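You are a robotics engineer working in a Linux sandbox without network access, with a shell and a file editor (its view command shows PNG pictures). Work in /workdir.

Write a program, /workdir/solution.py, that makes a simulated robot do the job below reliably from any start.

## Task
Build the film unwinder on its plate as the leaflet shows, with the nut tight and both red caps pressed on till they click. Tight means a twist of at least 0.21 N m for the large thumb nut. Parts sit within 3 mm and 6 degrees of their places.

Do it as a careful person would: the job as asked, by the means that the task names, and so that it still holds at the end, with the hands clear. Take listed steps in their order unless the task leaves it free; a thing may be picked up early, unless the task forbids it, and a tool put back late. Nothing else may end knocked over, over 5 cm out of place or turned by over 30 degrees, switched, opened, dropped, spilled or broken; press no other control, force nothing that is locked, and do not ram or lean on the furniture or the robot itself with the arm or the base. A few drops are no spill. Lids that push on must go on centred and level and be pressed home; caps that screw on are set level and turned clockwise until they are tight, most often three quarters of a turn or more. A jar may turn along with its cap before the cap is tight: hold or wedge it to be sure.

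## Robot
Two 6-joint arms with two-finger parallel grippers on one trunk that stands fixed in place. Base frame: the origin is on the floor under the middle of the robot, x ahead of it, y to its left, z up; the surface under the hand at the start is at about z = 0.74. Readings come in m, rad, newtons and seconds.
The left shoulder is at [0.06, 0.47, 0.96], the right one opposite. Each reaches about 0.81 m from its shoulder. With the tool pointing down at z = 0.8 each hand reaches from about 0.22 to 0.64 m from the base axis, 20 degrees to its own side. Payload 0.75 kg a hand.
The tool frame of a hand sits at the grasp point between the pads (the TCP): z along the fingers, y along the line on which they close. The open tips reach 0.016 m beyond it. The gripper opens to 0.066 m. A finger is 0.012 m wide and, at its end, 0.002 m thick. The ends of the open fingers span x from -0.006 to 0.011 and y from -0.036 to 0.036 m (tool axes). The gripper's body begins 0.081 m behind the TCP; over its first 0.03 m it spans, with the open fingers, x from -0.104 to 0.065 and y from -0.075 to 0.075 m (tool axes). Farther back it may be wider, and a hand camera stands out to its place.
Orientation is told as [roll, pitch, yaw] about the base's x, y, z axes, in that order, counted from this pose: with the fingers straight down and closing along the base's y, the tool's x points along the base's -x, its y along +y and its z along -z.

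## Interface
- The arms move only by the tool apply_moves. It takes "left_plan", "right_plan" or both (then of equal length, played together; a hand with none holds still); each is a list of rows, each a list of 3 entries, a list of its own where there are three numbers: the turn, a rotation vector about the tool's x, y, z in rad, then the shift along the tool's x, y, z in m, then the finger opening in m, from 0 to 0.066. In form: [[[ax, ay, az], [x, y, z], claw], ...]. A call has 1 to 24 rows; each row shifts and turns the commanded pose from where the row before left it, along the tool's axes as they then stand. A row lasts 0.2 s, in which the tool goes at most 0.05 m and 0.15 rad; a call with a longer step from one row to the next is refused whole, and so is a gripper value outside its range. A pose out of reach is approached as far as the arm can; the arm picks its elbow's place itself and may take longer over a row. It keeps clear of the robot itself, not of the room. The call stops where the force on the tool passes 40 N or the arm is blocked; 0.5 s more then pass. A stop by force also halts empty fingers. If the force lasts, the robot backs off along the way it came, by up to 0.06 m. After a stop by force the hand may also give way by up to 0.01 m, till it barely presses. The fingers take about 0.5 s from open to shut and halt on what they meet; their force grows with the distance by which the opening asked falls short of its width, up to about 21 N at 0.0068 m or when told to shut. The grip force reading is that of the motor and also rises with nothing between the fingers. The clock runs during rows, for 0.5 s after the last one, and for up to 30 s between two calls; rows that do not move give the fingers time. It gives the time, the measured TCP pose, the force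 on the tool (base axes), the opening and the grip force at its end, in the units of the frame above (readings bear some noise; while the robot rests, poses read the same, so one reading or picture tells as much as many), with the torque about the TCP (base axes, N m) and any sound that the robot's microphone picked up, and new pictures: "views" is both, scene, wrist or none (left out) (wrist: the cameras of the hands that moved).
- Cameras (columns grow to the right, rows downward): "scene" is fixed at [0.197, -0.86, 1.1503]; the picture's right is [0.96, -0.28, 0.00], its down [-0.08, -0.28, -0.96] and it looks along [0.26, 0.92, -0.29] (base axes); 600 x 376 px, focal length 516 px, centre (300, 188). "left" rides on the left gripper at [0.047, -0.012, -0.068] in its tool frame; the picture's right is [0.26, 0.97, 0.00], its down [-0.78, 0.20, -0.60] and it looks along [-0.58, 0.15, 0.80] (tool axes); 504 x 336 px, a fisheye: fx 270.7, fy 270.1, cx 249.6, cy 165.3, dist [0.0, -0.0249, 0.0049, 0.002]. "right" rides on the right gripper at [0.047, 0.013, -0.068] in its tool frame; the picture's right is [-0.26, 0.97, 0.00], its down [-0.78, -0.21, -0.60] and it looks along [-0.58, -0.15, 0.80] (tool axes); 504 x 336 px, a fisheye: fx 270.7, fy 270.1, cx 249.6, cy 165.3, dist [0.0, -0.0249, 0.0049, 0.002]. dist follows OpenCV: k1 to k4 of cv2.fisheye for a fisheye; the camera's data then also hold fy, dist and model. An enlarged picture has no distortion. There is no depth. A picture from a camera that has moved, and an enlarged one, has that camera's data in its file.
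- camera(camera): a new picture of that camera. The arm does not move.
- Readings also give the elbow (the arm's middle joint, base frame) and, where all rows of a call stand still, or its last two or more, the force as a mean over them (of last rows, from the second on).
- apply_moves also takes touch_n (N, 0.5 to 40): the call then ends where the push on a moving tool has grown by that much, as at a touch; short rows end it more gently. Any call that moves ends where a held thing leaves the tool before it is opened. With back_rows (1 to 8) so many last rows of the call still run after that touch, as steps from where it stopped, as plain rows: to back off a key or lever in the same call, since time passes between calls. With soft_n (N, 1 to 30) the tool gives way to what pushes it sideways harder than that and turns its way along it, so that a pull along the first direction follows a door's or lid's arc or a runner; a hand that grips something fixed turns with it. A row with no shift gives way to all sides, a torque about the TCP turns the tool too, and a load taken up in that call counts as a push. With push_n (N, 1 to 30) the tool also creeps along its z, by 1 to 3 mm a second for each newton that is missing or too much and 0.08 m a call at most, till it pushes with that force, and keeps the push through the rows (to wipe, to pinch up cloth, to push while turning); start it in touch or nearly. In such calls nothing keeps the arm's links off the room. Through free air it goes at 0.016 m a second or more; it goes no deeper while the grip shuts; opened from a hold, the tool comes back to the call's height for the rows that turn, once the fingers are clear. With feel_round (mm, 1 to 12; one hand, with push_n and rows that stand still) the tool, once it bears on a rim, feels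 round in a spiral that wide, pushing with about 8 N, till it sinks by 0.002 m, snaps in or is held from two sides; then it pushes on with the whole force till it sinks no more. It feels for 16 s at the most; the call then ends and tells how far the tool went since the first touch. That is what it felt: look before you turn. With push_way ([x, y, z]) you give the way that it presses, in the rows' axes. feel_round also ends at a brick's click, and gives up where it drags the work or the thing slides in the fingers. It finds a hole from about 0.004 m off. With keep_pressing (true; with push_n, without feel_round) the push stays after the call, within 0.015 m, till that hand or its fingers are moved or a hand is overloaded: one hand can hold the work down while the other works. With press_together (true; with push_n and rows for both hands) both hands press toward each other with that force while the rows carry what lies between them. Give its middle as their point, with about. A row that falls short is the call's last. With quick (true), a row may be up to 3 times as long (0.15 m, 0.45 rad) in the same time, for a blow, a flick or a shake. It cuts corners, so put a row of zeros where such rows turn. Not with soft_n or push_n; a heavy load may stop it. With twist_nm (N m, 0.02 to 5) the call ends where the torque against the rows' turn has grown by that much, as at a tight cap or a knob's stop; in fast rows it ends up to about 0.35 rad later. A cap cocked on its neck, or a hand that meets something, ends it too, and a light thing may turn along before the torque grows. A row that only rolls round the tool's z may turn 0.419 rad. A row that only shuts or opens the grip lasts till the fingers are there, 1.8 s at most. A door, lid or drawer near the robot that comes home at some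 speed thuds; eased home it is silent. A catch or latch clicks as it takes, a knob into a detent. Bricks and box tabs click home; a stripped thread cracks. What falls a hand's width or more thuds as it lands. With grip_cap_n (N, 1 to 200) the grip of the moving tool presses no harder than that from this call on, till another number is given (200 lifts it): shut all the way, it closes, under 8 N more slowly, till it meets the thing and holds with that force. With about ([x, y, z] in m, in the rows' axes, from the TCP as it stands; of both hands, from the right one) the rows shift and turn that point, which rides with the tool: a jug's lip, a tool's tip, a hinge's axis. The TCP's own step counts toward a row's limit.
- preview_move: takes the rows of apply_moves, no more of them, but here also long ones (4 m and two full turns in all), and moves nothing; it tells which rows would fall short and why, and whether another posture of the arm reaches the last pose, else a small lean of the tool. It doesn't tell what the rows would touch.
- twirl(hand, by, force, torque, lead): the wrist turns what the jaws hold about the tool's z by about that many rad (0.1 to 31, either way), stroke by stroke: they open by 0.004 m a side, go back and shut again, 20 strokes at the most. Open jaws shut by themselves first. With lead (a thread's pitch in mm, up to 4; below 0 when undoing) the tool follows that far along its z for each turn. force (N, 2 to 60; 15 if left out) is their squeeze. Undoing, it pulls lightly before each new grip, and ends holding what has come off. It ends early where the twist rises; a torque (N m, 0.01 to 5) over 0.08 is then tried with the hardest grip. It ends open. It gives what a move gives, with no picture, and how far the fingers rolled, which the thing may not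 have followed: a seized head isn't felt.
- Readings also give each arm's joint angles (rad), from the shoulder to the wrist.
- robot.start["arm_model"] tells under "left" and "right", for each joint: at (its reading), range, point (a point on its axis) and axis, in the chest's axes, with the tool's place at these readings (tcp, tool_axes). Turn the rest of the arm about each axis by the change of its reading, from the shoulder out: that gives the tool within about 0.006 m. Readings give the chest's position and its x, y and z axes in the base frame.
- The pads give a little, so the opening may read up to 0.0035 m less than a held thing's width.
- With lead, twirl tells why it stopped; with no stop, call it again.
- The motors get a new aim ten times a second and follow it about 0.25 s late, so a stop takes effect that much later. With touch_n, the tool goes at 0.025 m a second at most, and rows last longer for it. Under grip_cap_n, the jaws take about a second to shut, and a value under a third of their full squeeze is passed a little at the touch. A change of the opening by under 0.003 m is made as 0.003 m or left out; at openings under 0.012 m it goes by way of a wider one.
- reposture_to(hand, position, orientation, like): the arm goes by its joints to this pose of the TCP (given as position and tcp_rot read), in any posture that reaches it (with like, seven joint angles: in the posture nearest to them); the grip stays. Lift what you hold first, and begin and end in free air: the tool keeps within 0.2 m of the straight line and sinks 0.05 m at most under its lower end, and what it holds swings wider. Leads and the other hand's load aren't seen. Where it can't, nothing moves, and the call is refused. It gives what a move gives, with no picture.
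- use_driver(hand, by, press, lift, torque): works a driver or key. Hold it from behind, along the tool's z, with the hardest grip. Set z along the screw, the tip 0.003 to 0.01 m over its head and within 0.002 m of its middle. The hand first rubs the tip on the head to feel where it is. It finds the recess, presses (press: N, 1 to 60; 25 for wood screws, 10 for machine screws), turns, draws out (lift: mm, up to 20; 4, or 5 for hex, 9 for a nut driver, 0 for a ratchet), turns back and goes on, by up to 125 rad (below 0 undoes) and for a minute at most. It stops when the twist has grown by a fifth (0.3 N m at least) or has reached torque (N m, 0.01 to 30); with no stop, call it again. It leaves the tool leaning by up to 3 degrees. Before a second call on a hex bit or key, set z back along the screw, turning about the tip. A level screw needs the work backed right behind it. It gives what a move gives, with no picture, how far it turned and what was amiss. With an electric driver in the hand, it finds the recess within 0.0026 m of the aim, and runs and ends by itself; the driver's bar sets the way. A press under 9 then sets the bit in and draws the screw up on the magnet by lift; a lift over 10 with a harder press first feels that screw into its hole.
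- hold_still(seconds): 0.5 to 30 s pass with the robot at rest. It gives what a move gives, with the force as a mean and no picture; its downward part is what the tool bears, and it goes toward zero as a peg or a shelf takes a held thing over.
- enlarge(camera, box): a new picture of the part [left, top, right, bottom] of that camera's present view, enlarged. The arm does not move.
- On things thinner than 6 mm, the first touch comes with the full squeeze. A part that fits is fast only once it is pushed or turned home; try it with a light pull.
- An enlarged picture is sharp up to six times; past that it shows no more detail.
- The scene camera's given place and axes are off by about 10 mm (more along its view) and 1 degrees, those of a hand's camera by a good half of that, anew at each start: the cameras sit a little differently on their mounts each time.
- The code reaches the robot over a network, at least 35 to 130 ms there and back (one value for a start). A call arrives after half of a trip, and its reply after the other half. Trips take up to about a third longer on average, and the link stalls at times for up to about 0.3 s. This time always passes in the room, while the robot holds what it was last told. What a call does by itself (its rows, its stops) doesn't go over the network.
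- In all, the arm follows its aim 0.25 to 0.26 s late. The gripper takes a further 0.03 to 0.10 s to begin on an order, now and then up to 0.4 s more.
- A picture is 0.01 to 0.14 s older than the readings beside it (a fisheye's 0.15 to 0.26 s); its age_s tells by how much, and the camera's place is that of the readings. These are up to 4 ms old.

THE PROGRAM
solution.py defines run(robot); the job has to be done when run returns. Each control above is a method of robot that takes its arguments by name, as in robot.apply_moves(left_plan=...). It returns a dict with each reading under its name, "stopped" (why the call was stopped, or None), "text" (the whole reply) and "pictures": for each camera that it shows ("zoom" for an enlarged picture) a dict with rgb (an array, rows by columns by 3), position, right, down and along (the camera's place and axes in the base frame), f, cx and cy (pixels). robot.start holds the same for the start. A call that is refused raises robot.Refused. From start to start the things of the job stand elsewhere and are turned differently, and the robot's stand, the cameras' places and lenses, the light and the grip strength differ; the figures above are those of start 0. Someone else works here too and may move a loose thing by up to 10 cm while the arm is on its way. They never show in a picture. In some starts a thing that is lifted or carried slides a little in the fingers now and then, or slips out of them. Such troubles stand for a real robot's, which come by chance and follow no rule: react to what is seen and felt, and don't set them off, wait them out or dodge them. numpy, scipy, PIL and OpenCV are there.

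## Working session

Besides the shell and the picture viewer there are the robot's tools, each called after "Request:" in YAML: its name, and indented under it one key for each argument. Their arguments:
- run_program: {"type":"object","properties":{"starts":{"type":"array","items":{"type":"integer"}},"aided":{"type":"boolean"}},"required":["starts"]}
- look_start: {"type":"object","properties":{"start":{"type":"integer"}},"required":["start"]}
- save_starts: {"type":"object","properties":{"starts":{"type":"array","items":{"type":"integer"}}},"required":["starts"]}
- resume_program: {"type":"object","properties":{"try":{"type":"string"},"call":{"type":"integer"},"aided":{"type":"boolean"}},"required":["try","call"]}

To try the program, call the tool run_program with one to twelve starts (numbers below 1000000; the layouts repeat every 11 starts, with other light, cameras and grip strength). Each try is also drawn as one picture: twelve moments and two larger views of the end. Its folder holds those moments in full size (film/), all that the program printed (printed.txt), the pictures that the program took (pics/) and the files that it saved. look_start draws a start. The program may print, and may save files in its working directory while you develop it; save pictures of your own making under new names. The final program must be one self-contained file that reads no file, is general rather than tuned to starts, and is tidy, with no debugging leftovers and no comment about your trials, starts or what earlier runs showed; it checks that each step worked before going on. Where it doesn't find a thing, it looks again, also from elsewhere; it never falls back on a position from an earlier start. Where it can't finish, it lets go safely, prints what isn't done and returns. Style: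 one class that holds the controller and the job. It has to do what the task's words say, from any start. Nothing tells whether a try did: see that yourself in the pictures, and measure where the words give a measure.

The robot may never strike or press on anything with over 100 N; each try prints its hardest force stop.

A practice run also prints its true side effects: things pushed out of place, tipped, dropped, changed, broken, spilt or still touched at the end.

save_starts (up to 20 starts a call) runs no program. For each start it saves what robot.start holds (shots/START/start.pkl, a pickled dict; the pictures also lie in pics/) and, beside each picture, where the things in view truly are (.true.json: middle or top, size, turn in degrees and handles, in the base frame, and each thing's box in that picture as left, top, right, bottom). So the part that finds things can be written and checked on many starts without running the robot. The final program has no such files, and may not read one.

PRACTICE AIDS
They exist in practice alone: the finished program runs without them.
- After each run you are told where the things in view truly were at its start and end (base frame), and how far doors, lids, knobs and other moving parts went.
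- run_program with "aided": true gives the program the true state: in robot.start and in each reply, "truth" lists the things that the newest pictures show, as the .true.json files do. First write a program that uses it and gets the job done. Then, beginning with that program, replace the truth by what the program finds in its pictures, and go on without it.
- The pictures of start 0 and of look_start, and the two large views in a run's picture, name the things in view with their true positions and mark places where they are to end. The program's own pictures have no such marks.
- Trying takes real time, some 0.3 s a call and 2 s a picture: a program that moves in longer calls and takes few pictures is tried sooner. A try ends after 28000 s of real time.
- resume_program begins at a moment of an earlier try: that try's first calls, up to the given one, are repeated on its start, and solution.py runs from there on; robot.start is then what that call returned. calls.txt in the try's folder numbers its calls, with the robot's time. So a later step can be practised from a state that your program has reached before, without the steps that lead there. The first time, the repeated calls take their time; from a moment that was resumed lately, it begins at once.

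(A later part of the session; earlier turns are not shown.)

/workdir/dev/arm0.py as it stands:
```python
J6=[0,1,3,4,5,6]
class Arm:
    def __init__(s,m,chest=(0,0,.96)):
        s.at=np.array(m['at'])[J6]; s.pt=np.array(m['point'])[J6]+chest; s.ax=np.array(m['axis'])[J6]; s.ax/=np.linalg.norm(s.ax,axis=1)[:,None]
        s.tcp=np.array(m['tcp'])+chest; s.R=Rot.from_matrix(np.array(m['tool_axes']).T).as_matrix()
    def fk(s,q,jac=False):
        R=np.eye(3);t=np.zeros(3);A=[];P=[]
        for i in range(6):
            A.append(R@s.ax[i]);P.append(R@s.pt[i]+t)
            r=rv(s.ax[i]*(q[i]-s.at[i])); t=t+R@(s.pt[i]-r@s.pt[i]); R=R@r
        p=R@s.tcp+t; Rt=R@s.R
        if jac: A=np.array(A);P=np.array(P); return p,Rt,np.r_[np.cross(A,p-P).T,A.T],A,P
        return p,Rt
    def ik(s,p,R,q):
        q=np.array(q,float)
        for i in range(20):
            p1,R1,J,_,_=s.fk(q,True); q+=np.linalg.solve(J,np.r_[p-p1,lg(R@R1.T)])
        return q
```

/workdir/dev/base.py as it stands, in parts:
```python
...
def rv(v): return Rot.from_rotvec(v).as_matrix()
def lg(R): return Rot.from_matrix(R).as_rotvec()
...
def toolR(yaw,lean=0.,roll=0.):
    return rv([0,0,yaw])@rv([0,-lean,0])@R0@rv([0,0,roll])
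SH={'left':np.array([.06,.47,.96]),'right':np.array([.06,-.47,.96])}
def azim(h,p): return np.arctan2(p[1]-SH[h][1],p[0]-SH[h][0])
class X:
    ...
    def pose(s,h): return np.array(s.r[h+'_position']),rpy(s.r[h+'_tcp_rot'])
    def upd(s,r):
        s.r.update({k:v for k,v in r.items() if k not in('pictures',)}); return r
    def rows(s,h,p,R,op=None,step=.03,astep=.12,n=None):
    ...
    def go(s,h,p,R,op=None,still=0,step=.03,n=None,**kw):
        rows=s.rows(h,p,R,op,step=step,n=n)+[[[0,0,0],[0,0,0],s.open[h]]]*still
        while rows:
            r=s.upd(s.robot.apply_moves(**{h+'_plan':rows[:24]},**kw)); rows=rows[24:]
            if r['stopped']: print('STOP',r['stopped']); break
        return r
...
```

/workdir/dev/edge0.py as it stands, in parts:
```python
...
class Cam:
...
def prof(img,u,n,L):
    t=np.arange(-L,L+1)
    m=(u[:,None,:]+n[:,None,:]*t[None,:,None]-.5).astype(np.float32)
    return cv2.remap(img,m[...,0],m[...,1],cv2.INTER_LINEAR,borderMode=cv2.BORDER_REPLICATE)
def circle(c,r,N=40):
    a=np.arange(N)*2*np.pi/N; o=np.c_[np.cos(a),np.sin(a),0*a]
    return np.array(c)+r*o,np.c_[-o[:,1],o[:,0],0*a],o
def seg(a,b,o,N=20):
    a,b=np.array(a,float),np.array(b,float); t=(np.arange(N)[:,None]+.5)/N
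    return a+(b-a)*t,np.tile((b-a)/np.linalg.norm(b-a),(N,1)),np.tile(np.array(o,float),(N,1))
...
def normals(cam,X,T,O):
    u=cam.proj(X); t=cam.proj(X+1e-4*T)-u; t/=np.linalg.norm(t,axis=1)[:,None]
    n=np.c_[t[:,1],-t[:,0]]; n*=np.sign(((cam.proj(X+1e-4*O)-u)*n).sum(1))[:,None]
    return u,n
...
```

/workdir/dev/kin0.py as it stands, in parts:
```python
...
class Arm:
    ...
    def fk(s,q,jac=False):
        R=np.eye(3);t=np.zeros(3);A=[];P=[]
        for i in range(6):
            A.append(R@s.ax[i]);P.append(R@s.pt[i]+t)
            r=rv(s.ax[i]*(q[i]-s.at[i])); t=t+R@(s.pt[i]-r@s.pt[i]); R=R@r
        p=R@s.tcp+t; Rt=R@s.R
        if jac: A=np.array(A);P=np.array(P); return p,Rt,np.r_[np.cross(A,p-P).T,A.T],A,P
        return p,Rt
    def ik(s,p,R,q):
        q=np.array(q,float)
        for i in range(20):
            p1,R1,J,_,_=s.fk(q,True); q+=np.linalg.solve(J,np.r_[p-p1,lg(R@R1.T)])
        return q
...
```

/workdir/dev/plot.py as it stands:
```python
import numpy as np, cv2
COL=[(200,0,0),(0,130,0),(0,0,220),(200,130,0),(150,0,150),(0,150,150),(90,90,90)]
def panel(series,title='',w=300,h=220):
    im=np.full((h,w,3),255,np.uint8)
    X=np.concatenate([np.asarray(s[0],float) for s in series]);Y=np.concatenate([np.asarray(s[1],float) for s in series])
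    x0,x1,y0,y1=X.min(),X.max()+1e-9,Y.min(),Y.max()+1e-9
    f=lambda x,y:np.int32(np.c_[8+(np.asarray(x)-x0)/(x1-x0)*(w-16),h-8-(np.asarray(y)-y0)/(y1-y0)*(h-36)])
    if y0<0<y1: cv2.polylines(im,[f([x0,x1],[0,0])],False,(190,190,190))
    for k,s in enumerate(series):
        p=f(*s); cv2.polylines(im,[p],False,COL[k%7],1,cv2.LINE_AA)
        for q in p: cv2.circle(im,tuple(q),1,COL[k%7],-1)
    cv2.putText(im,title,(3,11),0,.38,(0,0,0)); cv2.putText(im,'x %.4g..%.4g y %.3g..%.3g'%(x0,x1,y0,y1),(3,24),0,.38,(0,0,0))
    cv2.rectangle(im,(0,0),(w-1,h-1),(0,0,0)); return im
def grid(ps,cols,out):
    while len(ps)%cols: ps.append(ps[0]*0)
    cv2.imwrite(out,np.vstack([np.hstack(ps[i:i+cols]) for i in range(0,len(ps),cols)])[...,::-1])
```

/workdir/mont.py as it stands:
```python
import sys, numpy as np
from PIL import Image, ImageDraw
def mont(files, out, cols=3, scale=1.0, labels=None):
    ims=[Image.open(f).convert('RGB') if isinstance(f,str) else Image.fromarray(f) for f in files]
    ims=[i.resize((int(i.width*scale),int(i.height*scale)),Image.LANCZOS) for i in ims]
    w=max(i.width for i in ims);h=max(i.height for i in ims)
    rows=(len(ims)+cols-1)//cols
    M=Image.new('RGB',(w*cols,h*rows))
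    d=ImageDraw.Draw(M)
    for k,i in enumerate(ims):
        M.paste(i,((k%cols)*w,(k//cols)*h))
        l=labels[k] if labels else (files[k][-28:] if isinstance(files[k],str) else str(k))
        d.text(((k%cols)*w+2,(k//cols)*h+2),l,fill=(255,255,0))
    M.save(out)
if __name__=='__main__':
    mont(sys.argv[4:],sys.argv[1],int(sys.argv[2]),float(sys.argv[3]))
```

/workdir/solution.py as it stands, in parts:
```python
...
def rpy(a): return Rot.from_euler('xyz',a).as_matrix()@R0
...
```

View /workdir/v/a.png

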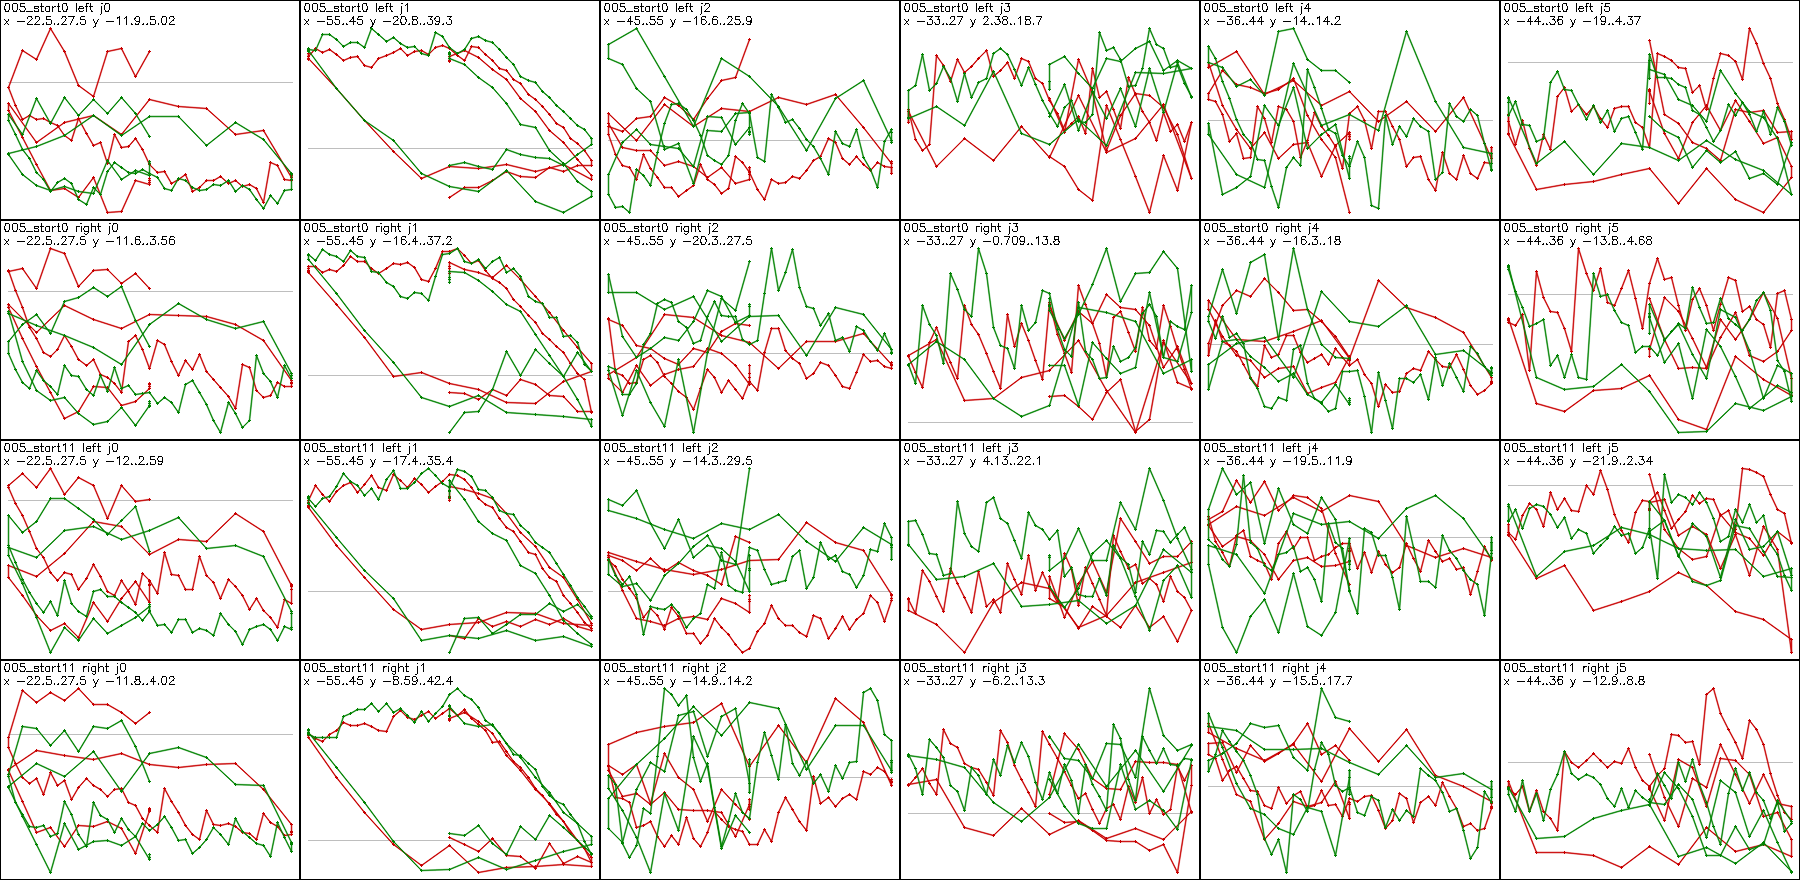

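```bash
cd /workdir && cat > dev/h2.py <<'EOF'
from kin0 import *
from plot import *
ps=[]
rec,am=pickle.load(open(f'runs/005_start0/rec.pkl','rb')); n=len(rec)//2; h='right'
arm=Arm(am[h])
for R_ in (rec[:n],rec[n:]):
    qc=np.array([r[h]['qc'] for r in R_]); q=np.array([r[h]['q'] for r in R_]); t=np.arange(n)
    tau=np.array([arm.fk(r[h]['q'],True)[2].T@r[h]['F'] for r in R_])
    for j in range(6): ps.append(panel([(t,(qc[:,j]-qc[0,j])*1e3),(t,(q[:,j]-qc[0,j])*1e3)],f'q j{j}'))
    for j in range(6): ps.append(panel([(t,tau[:,j])],f'tau j{j}'))
    E=[]
    for a,b in zip(qc,q):
        p0,R0_=arm.fk(a);p1,R1=arm.fk(b); Z=rv([0,0,-azim(h,p0)]); E.append(np.r_[Z@(p1-p0)*1e3,Z@lg(R1@R0_.T)*1e3])
    for j in range(6): ps.append(panel([(t,np.array(E)[:,j])],f'cart {j}'))
grid(ps,6,'v/a.png')
EOF
python3 dev/h2.py
```

```text
(no output)
```

View /workdir/v/a.png

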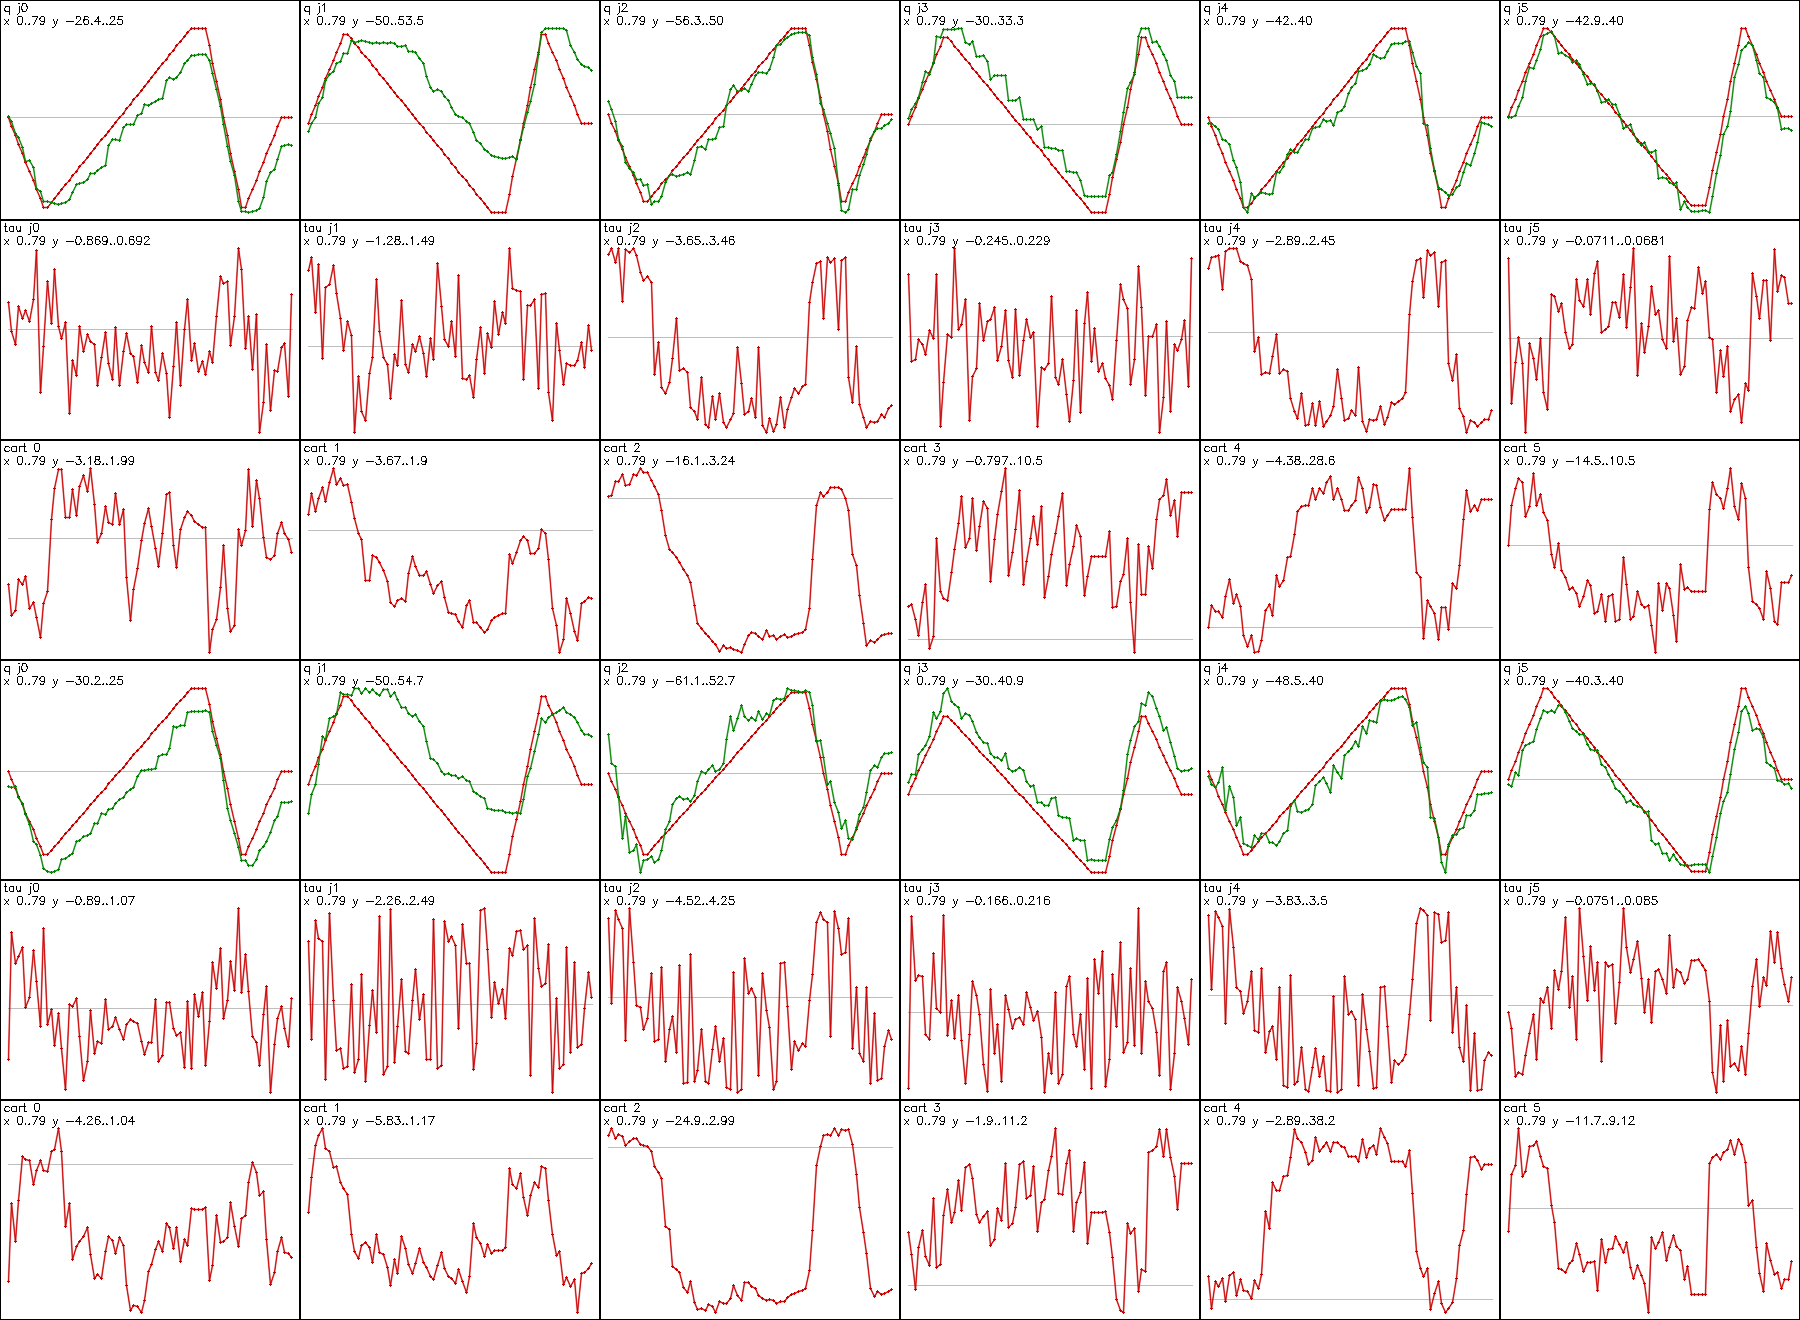

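```bash
cd /workdir && cat > dev/e4.py <<'EOF'
def run(robot):
    x=X(robot); rec=[]
    x.go('left',[.3,.3,1.0],toolR(0)); x.go('right',[.3,-.3,1.0],toolR(0))
    P={};R={}
    def both(d,n=1,tag='',**kw):
        for h in SH: P[h]=P[h]+d[h]
        x.upd(robot.apply_moves(**{h+'_plan':x.rows(h,P[h],R[h],n=n) for h in SH},**kw))
        rec.append({h:dict(c=x.cmd[h],m=x.pose(h),F=np.r_[x.r[h+'_wrist_force'],x.r[h+'_moment']],t=x.r['clock'],tag=tag) for h in SH})
    def start():
        for h,s,dist,lean in(('left',1,.64,.35),('right',-1,.5,0)):
            az=-s*.55; P[h]=SH[h]+[dist*np.cos(az),dist*np.sin(az),.03]; R[h]=toolR(az,lean)
            x.go(h,P[h]+[0,0,.04],R[h]); x.go(h,P[h],R[h])
    for step,n,N in((.00002,1,15),(.0002,1,25),(.001,1,25),(.004,1,20),(.004,8,20)):
        start()
        for i in range(N): both({h:np.array([0,0,-step]) for h in SH},n,f'{step} {n}')
    start(); T={h:P[h].copy() for h in SH}
    for i in range(30):
        both({h:np.r_[(T[h]-x.pose(h)[0])[:2]*.6,-.0005] for h in SH},1,'loop')
        for h in SH: rec[-1][h]['c']=(np.r_[T[h][:2],P[h][2]],R[h])
    pickle.dump((rec,robot.start['arm_model']),open('rec.pkl','wb'))
EOF
cat dev/base.py dev/arm0.py dev/e4.py > solution.py; cat > dev/h3.py <<'EOF'
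from kin0 import *
from plot import *
ps=[]
rec,am=pickle.load(open(sys.argv[1]+'/rec.pkl','rb'))
for h in SH:
    tags=list(dict.fromkeys(r[h]['tag'] for r in rec)); A=[];B=[]
    for tg in tags:
        E=[]
        for r in rec:
            r=r[h]
            if r['tag']!=tg: continue
            (p0,R0_),(p1,R1)=r['c'],r['m']; Z=rv([0,0,-azim(h,p0)]); E.append(np.r_[Z@(p1-p0)*1e3,Z@lg(R1@R0_.T)*1e3])
        E=np.array(E); t=np.arange(len(E))
        A.append(panel([(t,E[:,j]) for j in range(3)],h+' pos '+tg)); B.append(panel([(t,E[:,j]) for j in range(3,6)],h+' rot '+tg))
    ps+=A+B
grid(ps,len(tags),'v/a.png')
EOF
```

```text
(no output)
```

Request:
run_program:
  starts: [0]

```text
start 0: the program ran to its end; ended at 168 s after 161 calls; force stops 0; side effects: none; picture: runs/006_start0/film.png
truly, at the start (base frame, m): brake washer middle [0.625, -0.157, 0.744], turned 161.0 degrees; roll hub middle [0.28, -0.224, 0.756], turned -105.0 degrees; guard film roll middle [0.322, 0.089, 0.755], turned -88.0 degrees; clamp disc middle [0.248, -0.064, 0.747], turned -46.0 degrees; black guide roller middle [0.474, -0.236, 0.762], turned -136.0 degrees; white guide roller middle [0.625, -0.223, 0.762], turned -103.0 degrees; large thumb nut middle [0.367, -0.096, 0.747], turned 87.0 degrees; red end cap middle [0.524, -0.284, 0.747], turned -118.0 degrees; red end cap middle [0.606, -0.048, 0.747], turned -147.0 degrees; yellow lead middle [0.326, 0.179, 0.743]; yellow plug middle [0.451, 0.157, 0.746], turned 90.0 degrees; yellow plug middle [0.451, 0.201, 0.746], turned 90.0 degrees; blue lead middle [0.326, 0.267, 0.743]; red tape gun middle [0.409, -0.421, 0.769], turned 10.0 degrees; blue plug middle [0.451, 0.245, 0.746], turned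 90.0 degrees; blue plug middle [0.451, 0.289, 0.746], turned 90.0 degrees
truly, at the end (base frame, m): brake washer middle [0.625, -0.157, 0.744], turned 161.0 degrees; roll hub middle [0.28, -0.224, 0.756], turned -105.0 degrees; guard film roll middle [0.322, 0.089, 0.755], turned -88.0 degrees; clamp disc middle [0.248, -0.064, 0.747], turned -46.0 degrees; black guide roller middle [0.474, -0.236, 0.762], turned -136.0 degrees; white guide roller middle [0.625, -0.223, 0.762], turned -103.0 degrees; large thumb nut middle [0.367, -0.096, 0.747], turned 87.0 degrees; red end cap middle [0.524, -0.284, 0.747], turned -118.0 degrees; red end cap middle [0.606, -0.048, 0.747], turned -147.0 degrees; yellow plug middle [0.451, 0.157, 0.746], turned 90.0 degrees; yellow plug middle [0.451, 0.201, 0.746], turned 90.0 degrees; red tape gun middle [0.409, -0.421, 0.769], turned 10.0 degrees; blue plug middle [0.451, 0.245, 0.746], turned 90.0 degrees; blue plug middle [0.451, 0.289, 0.746], turned 90.0 degrees; wiring chart middle [0.809, 0.355, 0.873], turned -90.0 degrees; unwinder leaflet middle [0.786, -0.14, 0.873], turned -91.0 degrees
```

```bash
cd /workdir && python3 dev/h3.py runs/006_start0
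```

```text
(no output)
```

View /workdir/v/a.png

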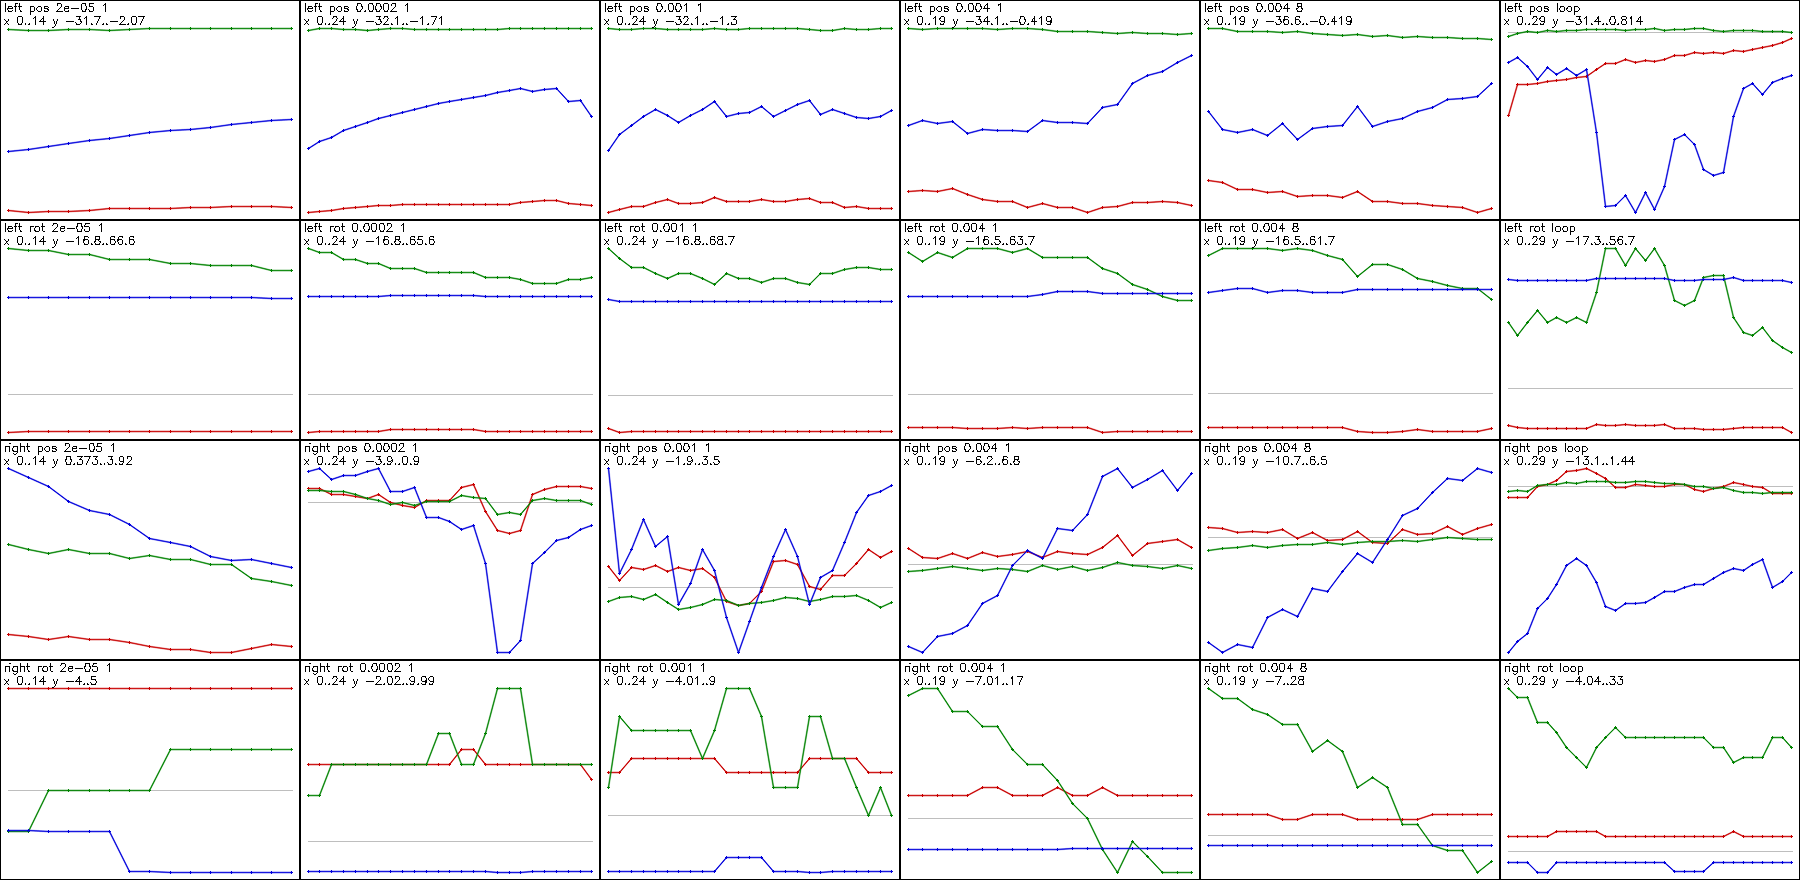

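```bash
cd /workdir && cat > dev/h4.py <<'EOF'
from kin0 import *
np.set_printoptions(linewidth=200,suppress=True)
rec,am=pickle.load(open('runs/006_start0/rec.pkl','rb')); h='right'; arm=Arm(am[h]); q0=None
for r in rec[:65]:
    r=r[h]; qc=arm.ik(*r['c'],arm.at); q=arm.ik(*r['m'],arm.at)
    if q0 is None: q0=qc
    print(r['tag'],r['t'],((qc-q0)*1e3).round(1)[[1,2,4]],((q-q0)*1e3).round(1),r['F'].round(2))
EOF
python3 dev/h4.py | awk 'NR%3==1 || (NR>24 && NR<52)'
```

```text
2e-05 1 11.3 [0. 0. 0.] [  2.9   1.4 -15.4   5.   12.    4.9] [ 3.3   2.    4.2  -0.11  0.28 -0.04]
2e-05 1 13.7 [ 0.   0.2 -0.2] [  2.7   2.9 -15.6   5.   12.6   4.7] [ 1.8   0.3   2.1  -0.1   0.19 -0.02]
2e-05 1 16.0 [ 0.   0.4 -0.4] [  2.4   2.4 -13.1   5.   10.6   6.4] [ 0.5   0.5   1.7  -0.09  0.19  0.  ]
2e-05 1 18.4 [ 0.   0.6 -0.6] [  2.3   3.5 -13.3   5.   11.7   6.3] [ 0.3  -0.2   1.1  -0.05  0.14  0.  ]
2e-05 1 20.7 [ 0.   0.8 -0.8] [  1.6   3.6 -12.4   5.   10.8   5.6] [ 0.1   0.    1.   -0.04  0.18 -0.02]
0.0002 1 27.1 [ 0.   0.6 -0.6] [-1.4  4.1 -8.9  5.   7.8  0.6] [ 1.5   1.4   2.   -0.12  0.27 -0.01]
0.0002 1 29.5 [ 0.   2.6 -2.6] [-1.4  5.2 -8.5  5.   8.2  0.6] [ 1.8   1.1   2.6  -0.11  0.19 -0.01]
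0.0002 1 31.9 [ 0.   4.5 -4.6] [-1.9  5.2 -7.   5.   6.8  0.1] [ 3.6   2.5   2.5  -0.11  0.19 -0.01]
0.0002 1 34.2 [ 0.1  6.5 -6.5] [-2.2  3.8 -1.   5.   2.2 -0.2] [ 0.   -0.3   0.9  -0.08  0.16 -0.02]
0.0002 1 35.0 [ 0.1  7.1 -7.2] [-1.9  4.6  0.9  5.  -0.5  0. ] [ 5.8   3.3   3.1  -0.12  0.27 -0.01]
0.0002 1 35.8 [ 0.1  7.8 -7.9] [-1.9  6.4 -1.3  5.   2.   0. ] [ 5.1   3.    3.1  -0.16  0.22  0.  ]
0.0002 1 36.5 [ 0.1  8.4 -8.5] [-1.9  6.4 -0.4  5.   1.   0. ] [ 5.1   3.3   2.3  -0.13  0.27 -0.01]
0.0002 1 37.3 [ 0.1  9.1 -9.2] [-2.   6.1  1.4  6.  -2.5 -0.1] [ 2.9   2.4   3.6  -0.13  0.24  0.  ]
0.0002 1 38.1 [ 0.1  9.7 -9.8] [-2.1  6.5  1.2  6.  -2.6 -0.2] [ 2.    1.3   1.3  -0.05  0.14  0.02]
0.0002 1 38.9 [  0.1  10.4 -10.5] [-1.8  5.2  7.3  5.  -5.5  0.1] [ 5.3   4.    3.2  -0.17  0.26  0.  ]
0.0002 1 39.6 [  0.2  11.  -11.2] [ -2.6   5.9  14.5   5.  -10.4  -0.7] [ 6.3   4.9   3.1  -0.15  0.26 -0.01]
0.0002 1 40.5 [  0.2  11.6 -11.8] [ -2.5   5.6  15.7   5.  -11.3  -0.6] [-1.   -1.3  -0.7   0.01  0.05  0.  ]
0.0002 1 41.2 [  0.2  12.3 -12.5] [ -2.6   5.9  14.8   5.  -10.7  -0.7] [-6.4  -4.3  -2.6   0.07 -0.05 -0.02]
0.0002 1 42.0 [  0.2  12.9 -13.1] [ -1.9   5.4   9.5   5.  -10.    0. ] [-8.2  -6.   -4.3   0.16 -0.22 -0.01]
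0.0002 1 42.8 [  0.2  13.6 -13.8] [-1.8  6.   8.2  5.  -9.3  0.1] [-8.1  -4.6  -4.    0.17 -0.19 -0.04]
0.0002 1 43.6 [  0.2  14.2 -14.4] [-1.9  6.4  7.3  5.  -8.7  0. ] [ 0.6   0.9   0.7  -0.01  0.04 -0.04]
0.0002 1 44.4 [  0.3  14.8 -15.1] [-1.9  6.4  7.6  5.  -9.   0. ] [-4.4  -2.6  -2.1   0.07 -0.05  0.02]
0.0002 1 45.2 [  0.3  15.5 -15.7] [-1.9  6.4  7.6  5.  -9.   0. ] [1.   1.4  1.   0.   0.   0.03]
0.0002 1 46.1 [  0.3  16.1 -16.4] [-1.7  6.2  8.3  4.  -9.5  0.3] [ 3.2   3.3   3.3  -0.12  0.2   0.01]
0.001 1 51.1 [ 0.   3.2 -3.2] [ -2.    4.3 -15.6   3.   13.3   2. ] [ 4.5   2.7   4.9  -0.15  0.26 -0.03]
0.001 1 51.9 [ 0.1  6.5 -6.5] [-1.8  7.  -6.4  3.   6.4  2.2] [ 4.5   3.8   3.9  -0.16  0.25  0.  ]
0.001 1 52.6 [ 0.1  9.7 -9.8] [-2.2  7.7 -6.5  4.   4.9  1.8] [ 4.    2.8   3.3  -0.13  0.27  0.01]
0.001 1 53.4 [  0.2  12.9 -13.1] [-2.3  7.5 -5.8  4.   4.4  1.7] [ 3.6   2.2   3.3  -0.17  0.22  0.  ]
0.001 1 54.2 [  0.3  16.1 -16.4] [-2.   8.  -0.7  4.  -1.3  2. ] [ 4.7   3.2   3.1  -0.19  0.25  0.  ]
0.001 1 55.0 [  0.4  19.3 -19.7] [-2.5  7.4  2.7  4.  -4.   1.5] [ 1.2   0.4   2.5  -0.12  0.28 -0.01]
0.001 1 55.8 [  0.5  22.4 -22.9] [ -2.9   8.1  11.4   4.  -13.5   1. ] [ 5.8   3.5   3.9  -0.14  0.28  0.  ]
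0.001 1 56.5 [  0.6  25.5 -26.2] [ -2.8   7.8  13.2   4.  -15.1   1.1] [-0.5   0.4   0.9  -0.07  0.13  0.01]
0.001 1 57.4 [  0.8  28.6 -29.4] [ -2.6   6.3  15.7   4.  -18.    1.3] [ 3.5   1.7   2.8  -0.14  0.25 -0.01]
0.001 1 58.1 [  0.9  31.7 -32.7] [ -2.3   7.1  19.7   4.  -20.8   1.6] [ 3.7   4.2   4.2  -0.17  0.23  0.03]
0.001 1 58.9 [  1.1  34.8 -35.9] [ -2.    7.   27.9   3.  -26.    0.9] [ 6.1   3.5   3.5  -0.17  0.31  0.  ]
0.001 1 59.7 [  1.3  37.8 -39.1] [ -2.3   6.9  34.7   3.  -32.7   0.6] [ 7.2   4.1   4.7  -0.16  0.27  0.  ]
0.001 1 62.0 [  1.9  46.8 -48.7] [ -2.    6.4  36.2   3.  -40.6   1.9] [ 2.9   1.6   3.2  -0.13  0.21  0.03]
0.001 1 64.4 [  2.6  55.6 -58.2] [ -2.4   8.6  47.3   4.  -48.9   1.3] [ 5.2   3.6   3.   -0.16  0.27  0.  ]
0.001 1 66.8 [  3.5  64.2 -67.7] [ -2.1   7.8  52.6   4.  -56.4   1.6] [-0.7  -1.1   1.   -0.15  0.28 -0.01]
0.001 1 69.1 [  4.4  72.6 -77.1] [ -2.4   8.7  56.2   3.  -62.8   1.4] [ 4.4   1.8   3.9  -0.14  0.26  0.04]
```

```bash
cd /workdir && ls -la --time-style=full-iso runs/005_start0/calls.txt runs/005_start11/calls.txt runs/005_start0/solution.py runs/005_start11/solution.py | cut -c25- && cat > dev/fing.py <<'EOF'
from kin0 import *
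from mont import mont
np.set_printoptions(linewidth=200,suppress=True)
class Fish(Cam):
    def proj(s,X,p=None,R=None):
        q=(X-(s.p if p is None else p))@(s.R if R is None else R); r=np.hypot(q[:,0],q[:,1]); th=np.arctan2(r,q[:,2]); k=[0,-.0249,.0049,.002]
        td=th*(1+k[1]*th**4+k[2]*th**6+k[3]*th**8); return q[:,:2]*(td/r)[:,None]*[270.7,270.1]+[s.cx+.5,s.cy+.5]
G=dict(x0=-6,x1=6,a=.28,b=.42,c=.27,t=1.5,e=0.,z0=16,z1=16)
def fm(g,w):
    M=[]
    for s in(-1,1):
        y=s*w/2; x0,x1,t,z0,z1=[g[k]*1e-3 for k in('x0','x1','t','z0','z1')]; l=.028
        M+=[seg([x0+.001,y,z0],[x1-.001,y,z1],[0,-s*.3,1],10),seg([x0,y,z0],[x0-g['a']*l,y+s*g['e']*l,z0-l],[-.3,-s,0],20),seg([x1,y+s*t,z1],[x1+g['b']*l,y+s*(t+g['c']*l),z1-l],[1,s*.3,.5],20)]
    return [np.concatenate(k) for k in zip(*M)]
def fsearch(cam,X,T,O,L):
    u,n=normals(cam,X,T,O); P=prof(cam.img,u,n,L+3)
    g=np.linalg.norm(P[:,2:]-P[:,:-2],axis=2)[:,2:-2]; I,Ou=P[:,:-6].mean(-1),P[:,6:].mean(-1)
    s=g*((I<70)&(Ou>I+25))*np.exp(-.5*(np.arange(-L,L+1)/(L*.9))**2); k=s.argmax(1); i=np.arange(len(k))
    good=(s[i,k]>5)&(k>0)&(k<2*L)&(u.min(1)>3)&(u[:,0]<cam.rgb.shape[1]-3)&(u[:,1]<cam.rgb.shape[0]-3); k=np.clip(k,1,2*L-1); a,b,c=g[i,k-1],g[i,k],g[i,k+1]
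    return u+n*(k-L+np.clip(.5*(a-c)/np.minimum(a-2*b+c,-1e-6),-.5,.5))[:,None],n,good
groups=[]
def rel(c,r,h):
    p=np.array(r[h+'_position']);R=rpy(r[h+'_tcp_rot']); c.p=R.T@(c.p-p); c.R=R.T@c.R; c.w=r[h+'_opening']; return c
for run in('005_start0','005_start11'):
    groups.append([rel(Cam(l['pic']),l['r'],'right') for l in pickle.load(open(f'runs/{run}/log.pkl','rb')) if l['tag']=='fing'][:3])
for s in range(1,11):
    d=pickle.load(open(f'shots/{s}/start.pkl','rb'))
    for h in SH: groups.append([rel(Fish(d['pictures'][h]),d,h)])
Y=np.zeros((len(groups),6)); g=dict(G); keys=list(g)
base=[[(c.p.copy(),c.R.copy()) for c in gr] for gr in groups]
for L in(40,25,12,6,4,3,3):
    ms=[]
    for gr,b,y in zip(groups,base,Y):
        for c,(p,R) in zip(gr,b): c.p=p+y[:3]; c.R=rv(y[3:])@R
        ms.append([fsearch(c,*fm(g,c.w),L) for c in gr])
    def res(x):
        gg={k:x[j] for j,k in enumerate(keys)}; out=[]
        for gr,b,y,m in zip(groups,base,x[len(keys):].reshape(-1,6),ms):
            for c,(p,R),(v,n,ok) in zip(gr,b,m):
                r=((c.proj(fm(gg,c.w)[0],p+y[:3],rv(y[3:])@R)-v)*n).sum(1)[ok]/max(.4,L/6); out.append(np.sign(r)*np.sqrt(np.log1p(r*r)))
            out.append(y/np.r_[[.004]*3,[.007]*3])
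        out.append([(gg[k]-G[k])/(.1 if k in 'abce' else 2) *(10 if L>12 else 1) for k in keys])
        return np.concatenate(out)
    s=least_squares(res,np.r_[[g[k] for k in keys],Y.ravel()],x_scale='jac',max_nfev=6); g={k:s.x[j] for j,k in enumerate(keys)}; Y=s.x[len(keys):].reshape(-1,6)
    print(L,{k:round(float(v),3) for k,v in g.items()},np.median(abs(s.fun)))
print((Y*1e3).round(1)[:8]); print((Y*1e3).mean(0).round(1),(Y*1e3).std(0).round(1))
ims=[]
for c in(groups[0][0],groups[1][2],groups[4][0]):
    im=cv2.resize(np.uint8(255*(c.rgb/255)**.6),None,fx=2,fy=2)
    for u in c.proj(fm(g,c.w)[0]): cv2.circle(im,tuple(np.int32(u*2*16-8)),20,(255,0,0),-1,cv2.LINE_AA,4)
    ims.append(im[100:750])
mont(ims,'v/a.png',3,.65)
EOF
time python3 dev/fing.py
```

```text
 4044 1970-01-01 00:00:00.000000000 +0000 runs/005_start0/calls.txt
 4941 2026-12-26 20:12:53.668120615 +0000 runs/005_start0/solution.py
 4042 1970-01-01 00:00:00.000000000 +0000 runs/005_start11/calls.txt
 4941 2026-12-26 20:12:53.303146697 +0000 runs/005_start11/solution.py
40 {'x0': -5.449, 'x1': 5.54, 'a': 0.268, 'b': 0.337, 'c': 0.259, 't': 1.413, 'e': 0.06, 'z0': 15.861, 'z1': 15.987} 0.1961058204874584
25 {'x0': -5.108, 'x1': 5.213, 'a': 0.263, 'b': 0.299, 'c': 0.254, 't': 1.578, 'e': 0.063, 'z0': 15.984, 'z1': 15.971} 0.1410085812922082
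12 {'x0': -3.016, 'x1': 6.913, 'a': 0.34, 'b': 0.221, 'c': 0.393, 't': 1.602, 'e': 0.089, 'z0': 15.895, 'z1': 15.904} 0.07845850401723875
6 {'x0': -2.995, 'x1': 6.839, 'a': 0.346, 'b': 0.207, 'c': 0.421, 't': 1.841, 'e': 0.092, 'z0': 15.91, 'z1': 15.893} 0.11135032487546886
4 {'x0': -2.985, 'x1': 6.788, 'a': 0.349, 'b': 0.208, 'c': 0.417, 't': 1.987, 'e': 0.094, 'z0': 15.913, 'z1': 15.886} 0.13989070919203098
3 {'x0': -2.983, 'x1': 6.775, 'a': 0.353, 'b': 0.208, 'c': 0.417, 't': 2.022, 'e': 0.095, 'z0': 15.907, 'z1': 15.876} 0.17525093048044316
3 {'x0': -2.983, 'x1': 6.779, 'a': 0.353, 'b': 0.207, 'c': 0.417, 't': 2.014, 'e': 0.096, 'z0': 15.906, 'z1': 15.874} 0.17489974819318088
[[-3.1  1.3  7.6  3.6  4.1 -0.8]
 [-2.4  4.5 -0.9 -0.6  6.4 10.9]
 [-4.4 -1.8  5.9  0.8 -2.9  7.4]
 [-1.8 -2.8  0.5  1.2  4.2 -2.9]
 [ 3.4 -1.3 -0.7  2.4  7.3 -2.3]
 [ 1.5 -5.2  4.3 -1.3 -0.9 -0.2]
 [ 4.3 -4.4  4.2  3.5 -0.4  6. ]
 [-0.2 -0.2 -0.9  0.  -3.5 -0.1]]
[-0.7  0.2  0.  -0.6 -0.2  0.1] [3.9 3.3 6.4 4.4 5.  6.1]
real	0m23.760s
user	0m28.053s
sys	0m0.228s
```

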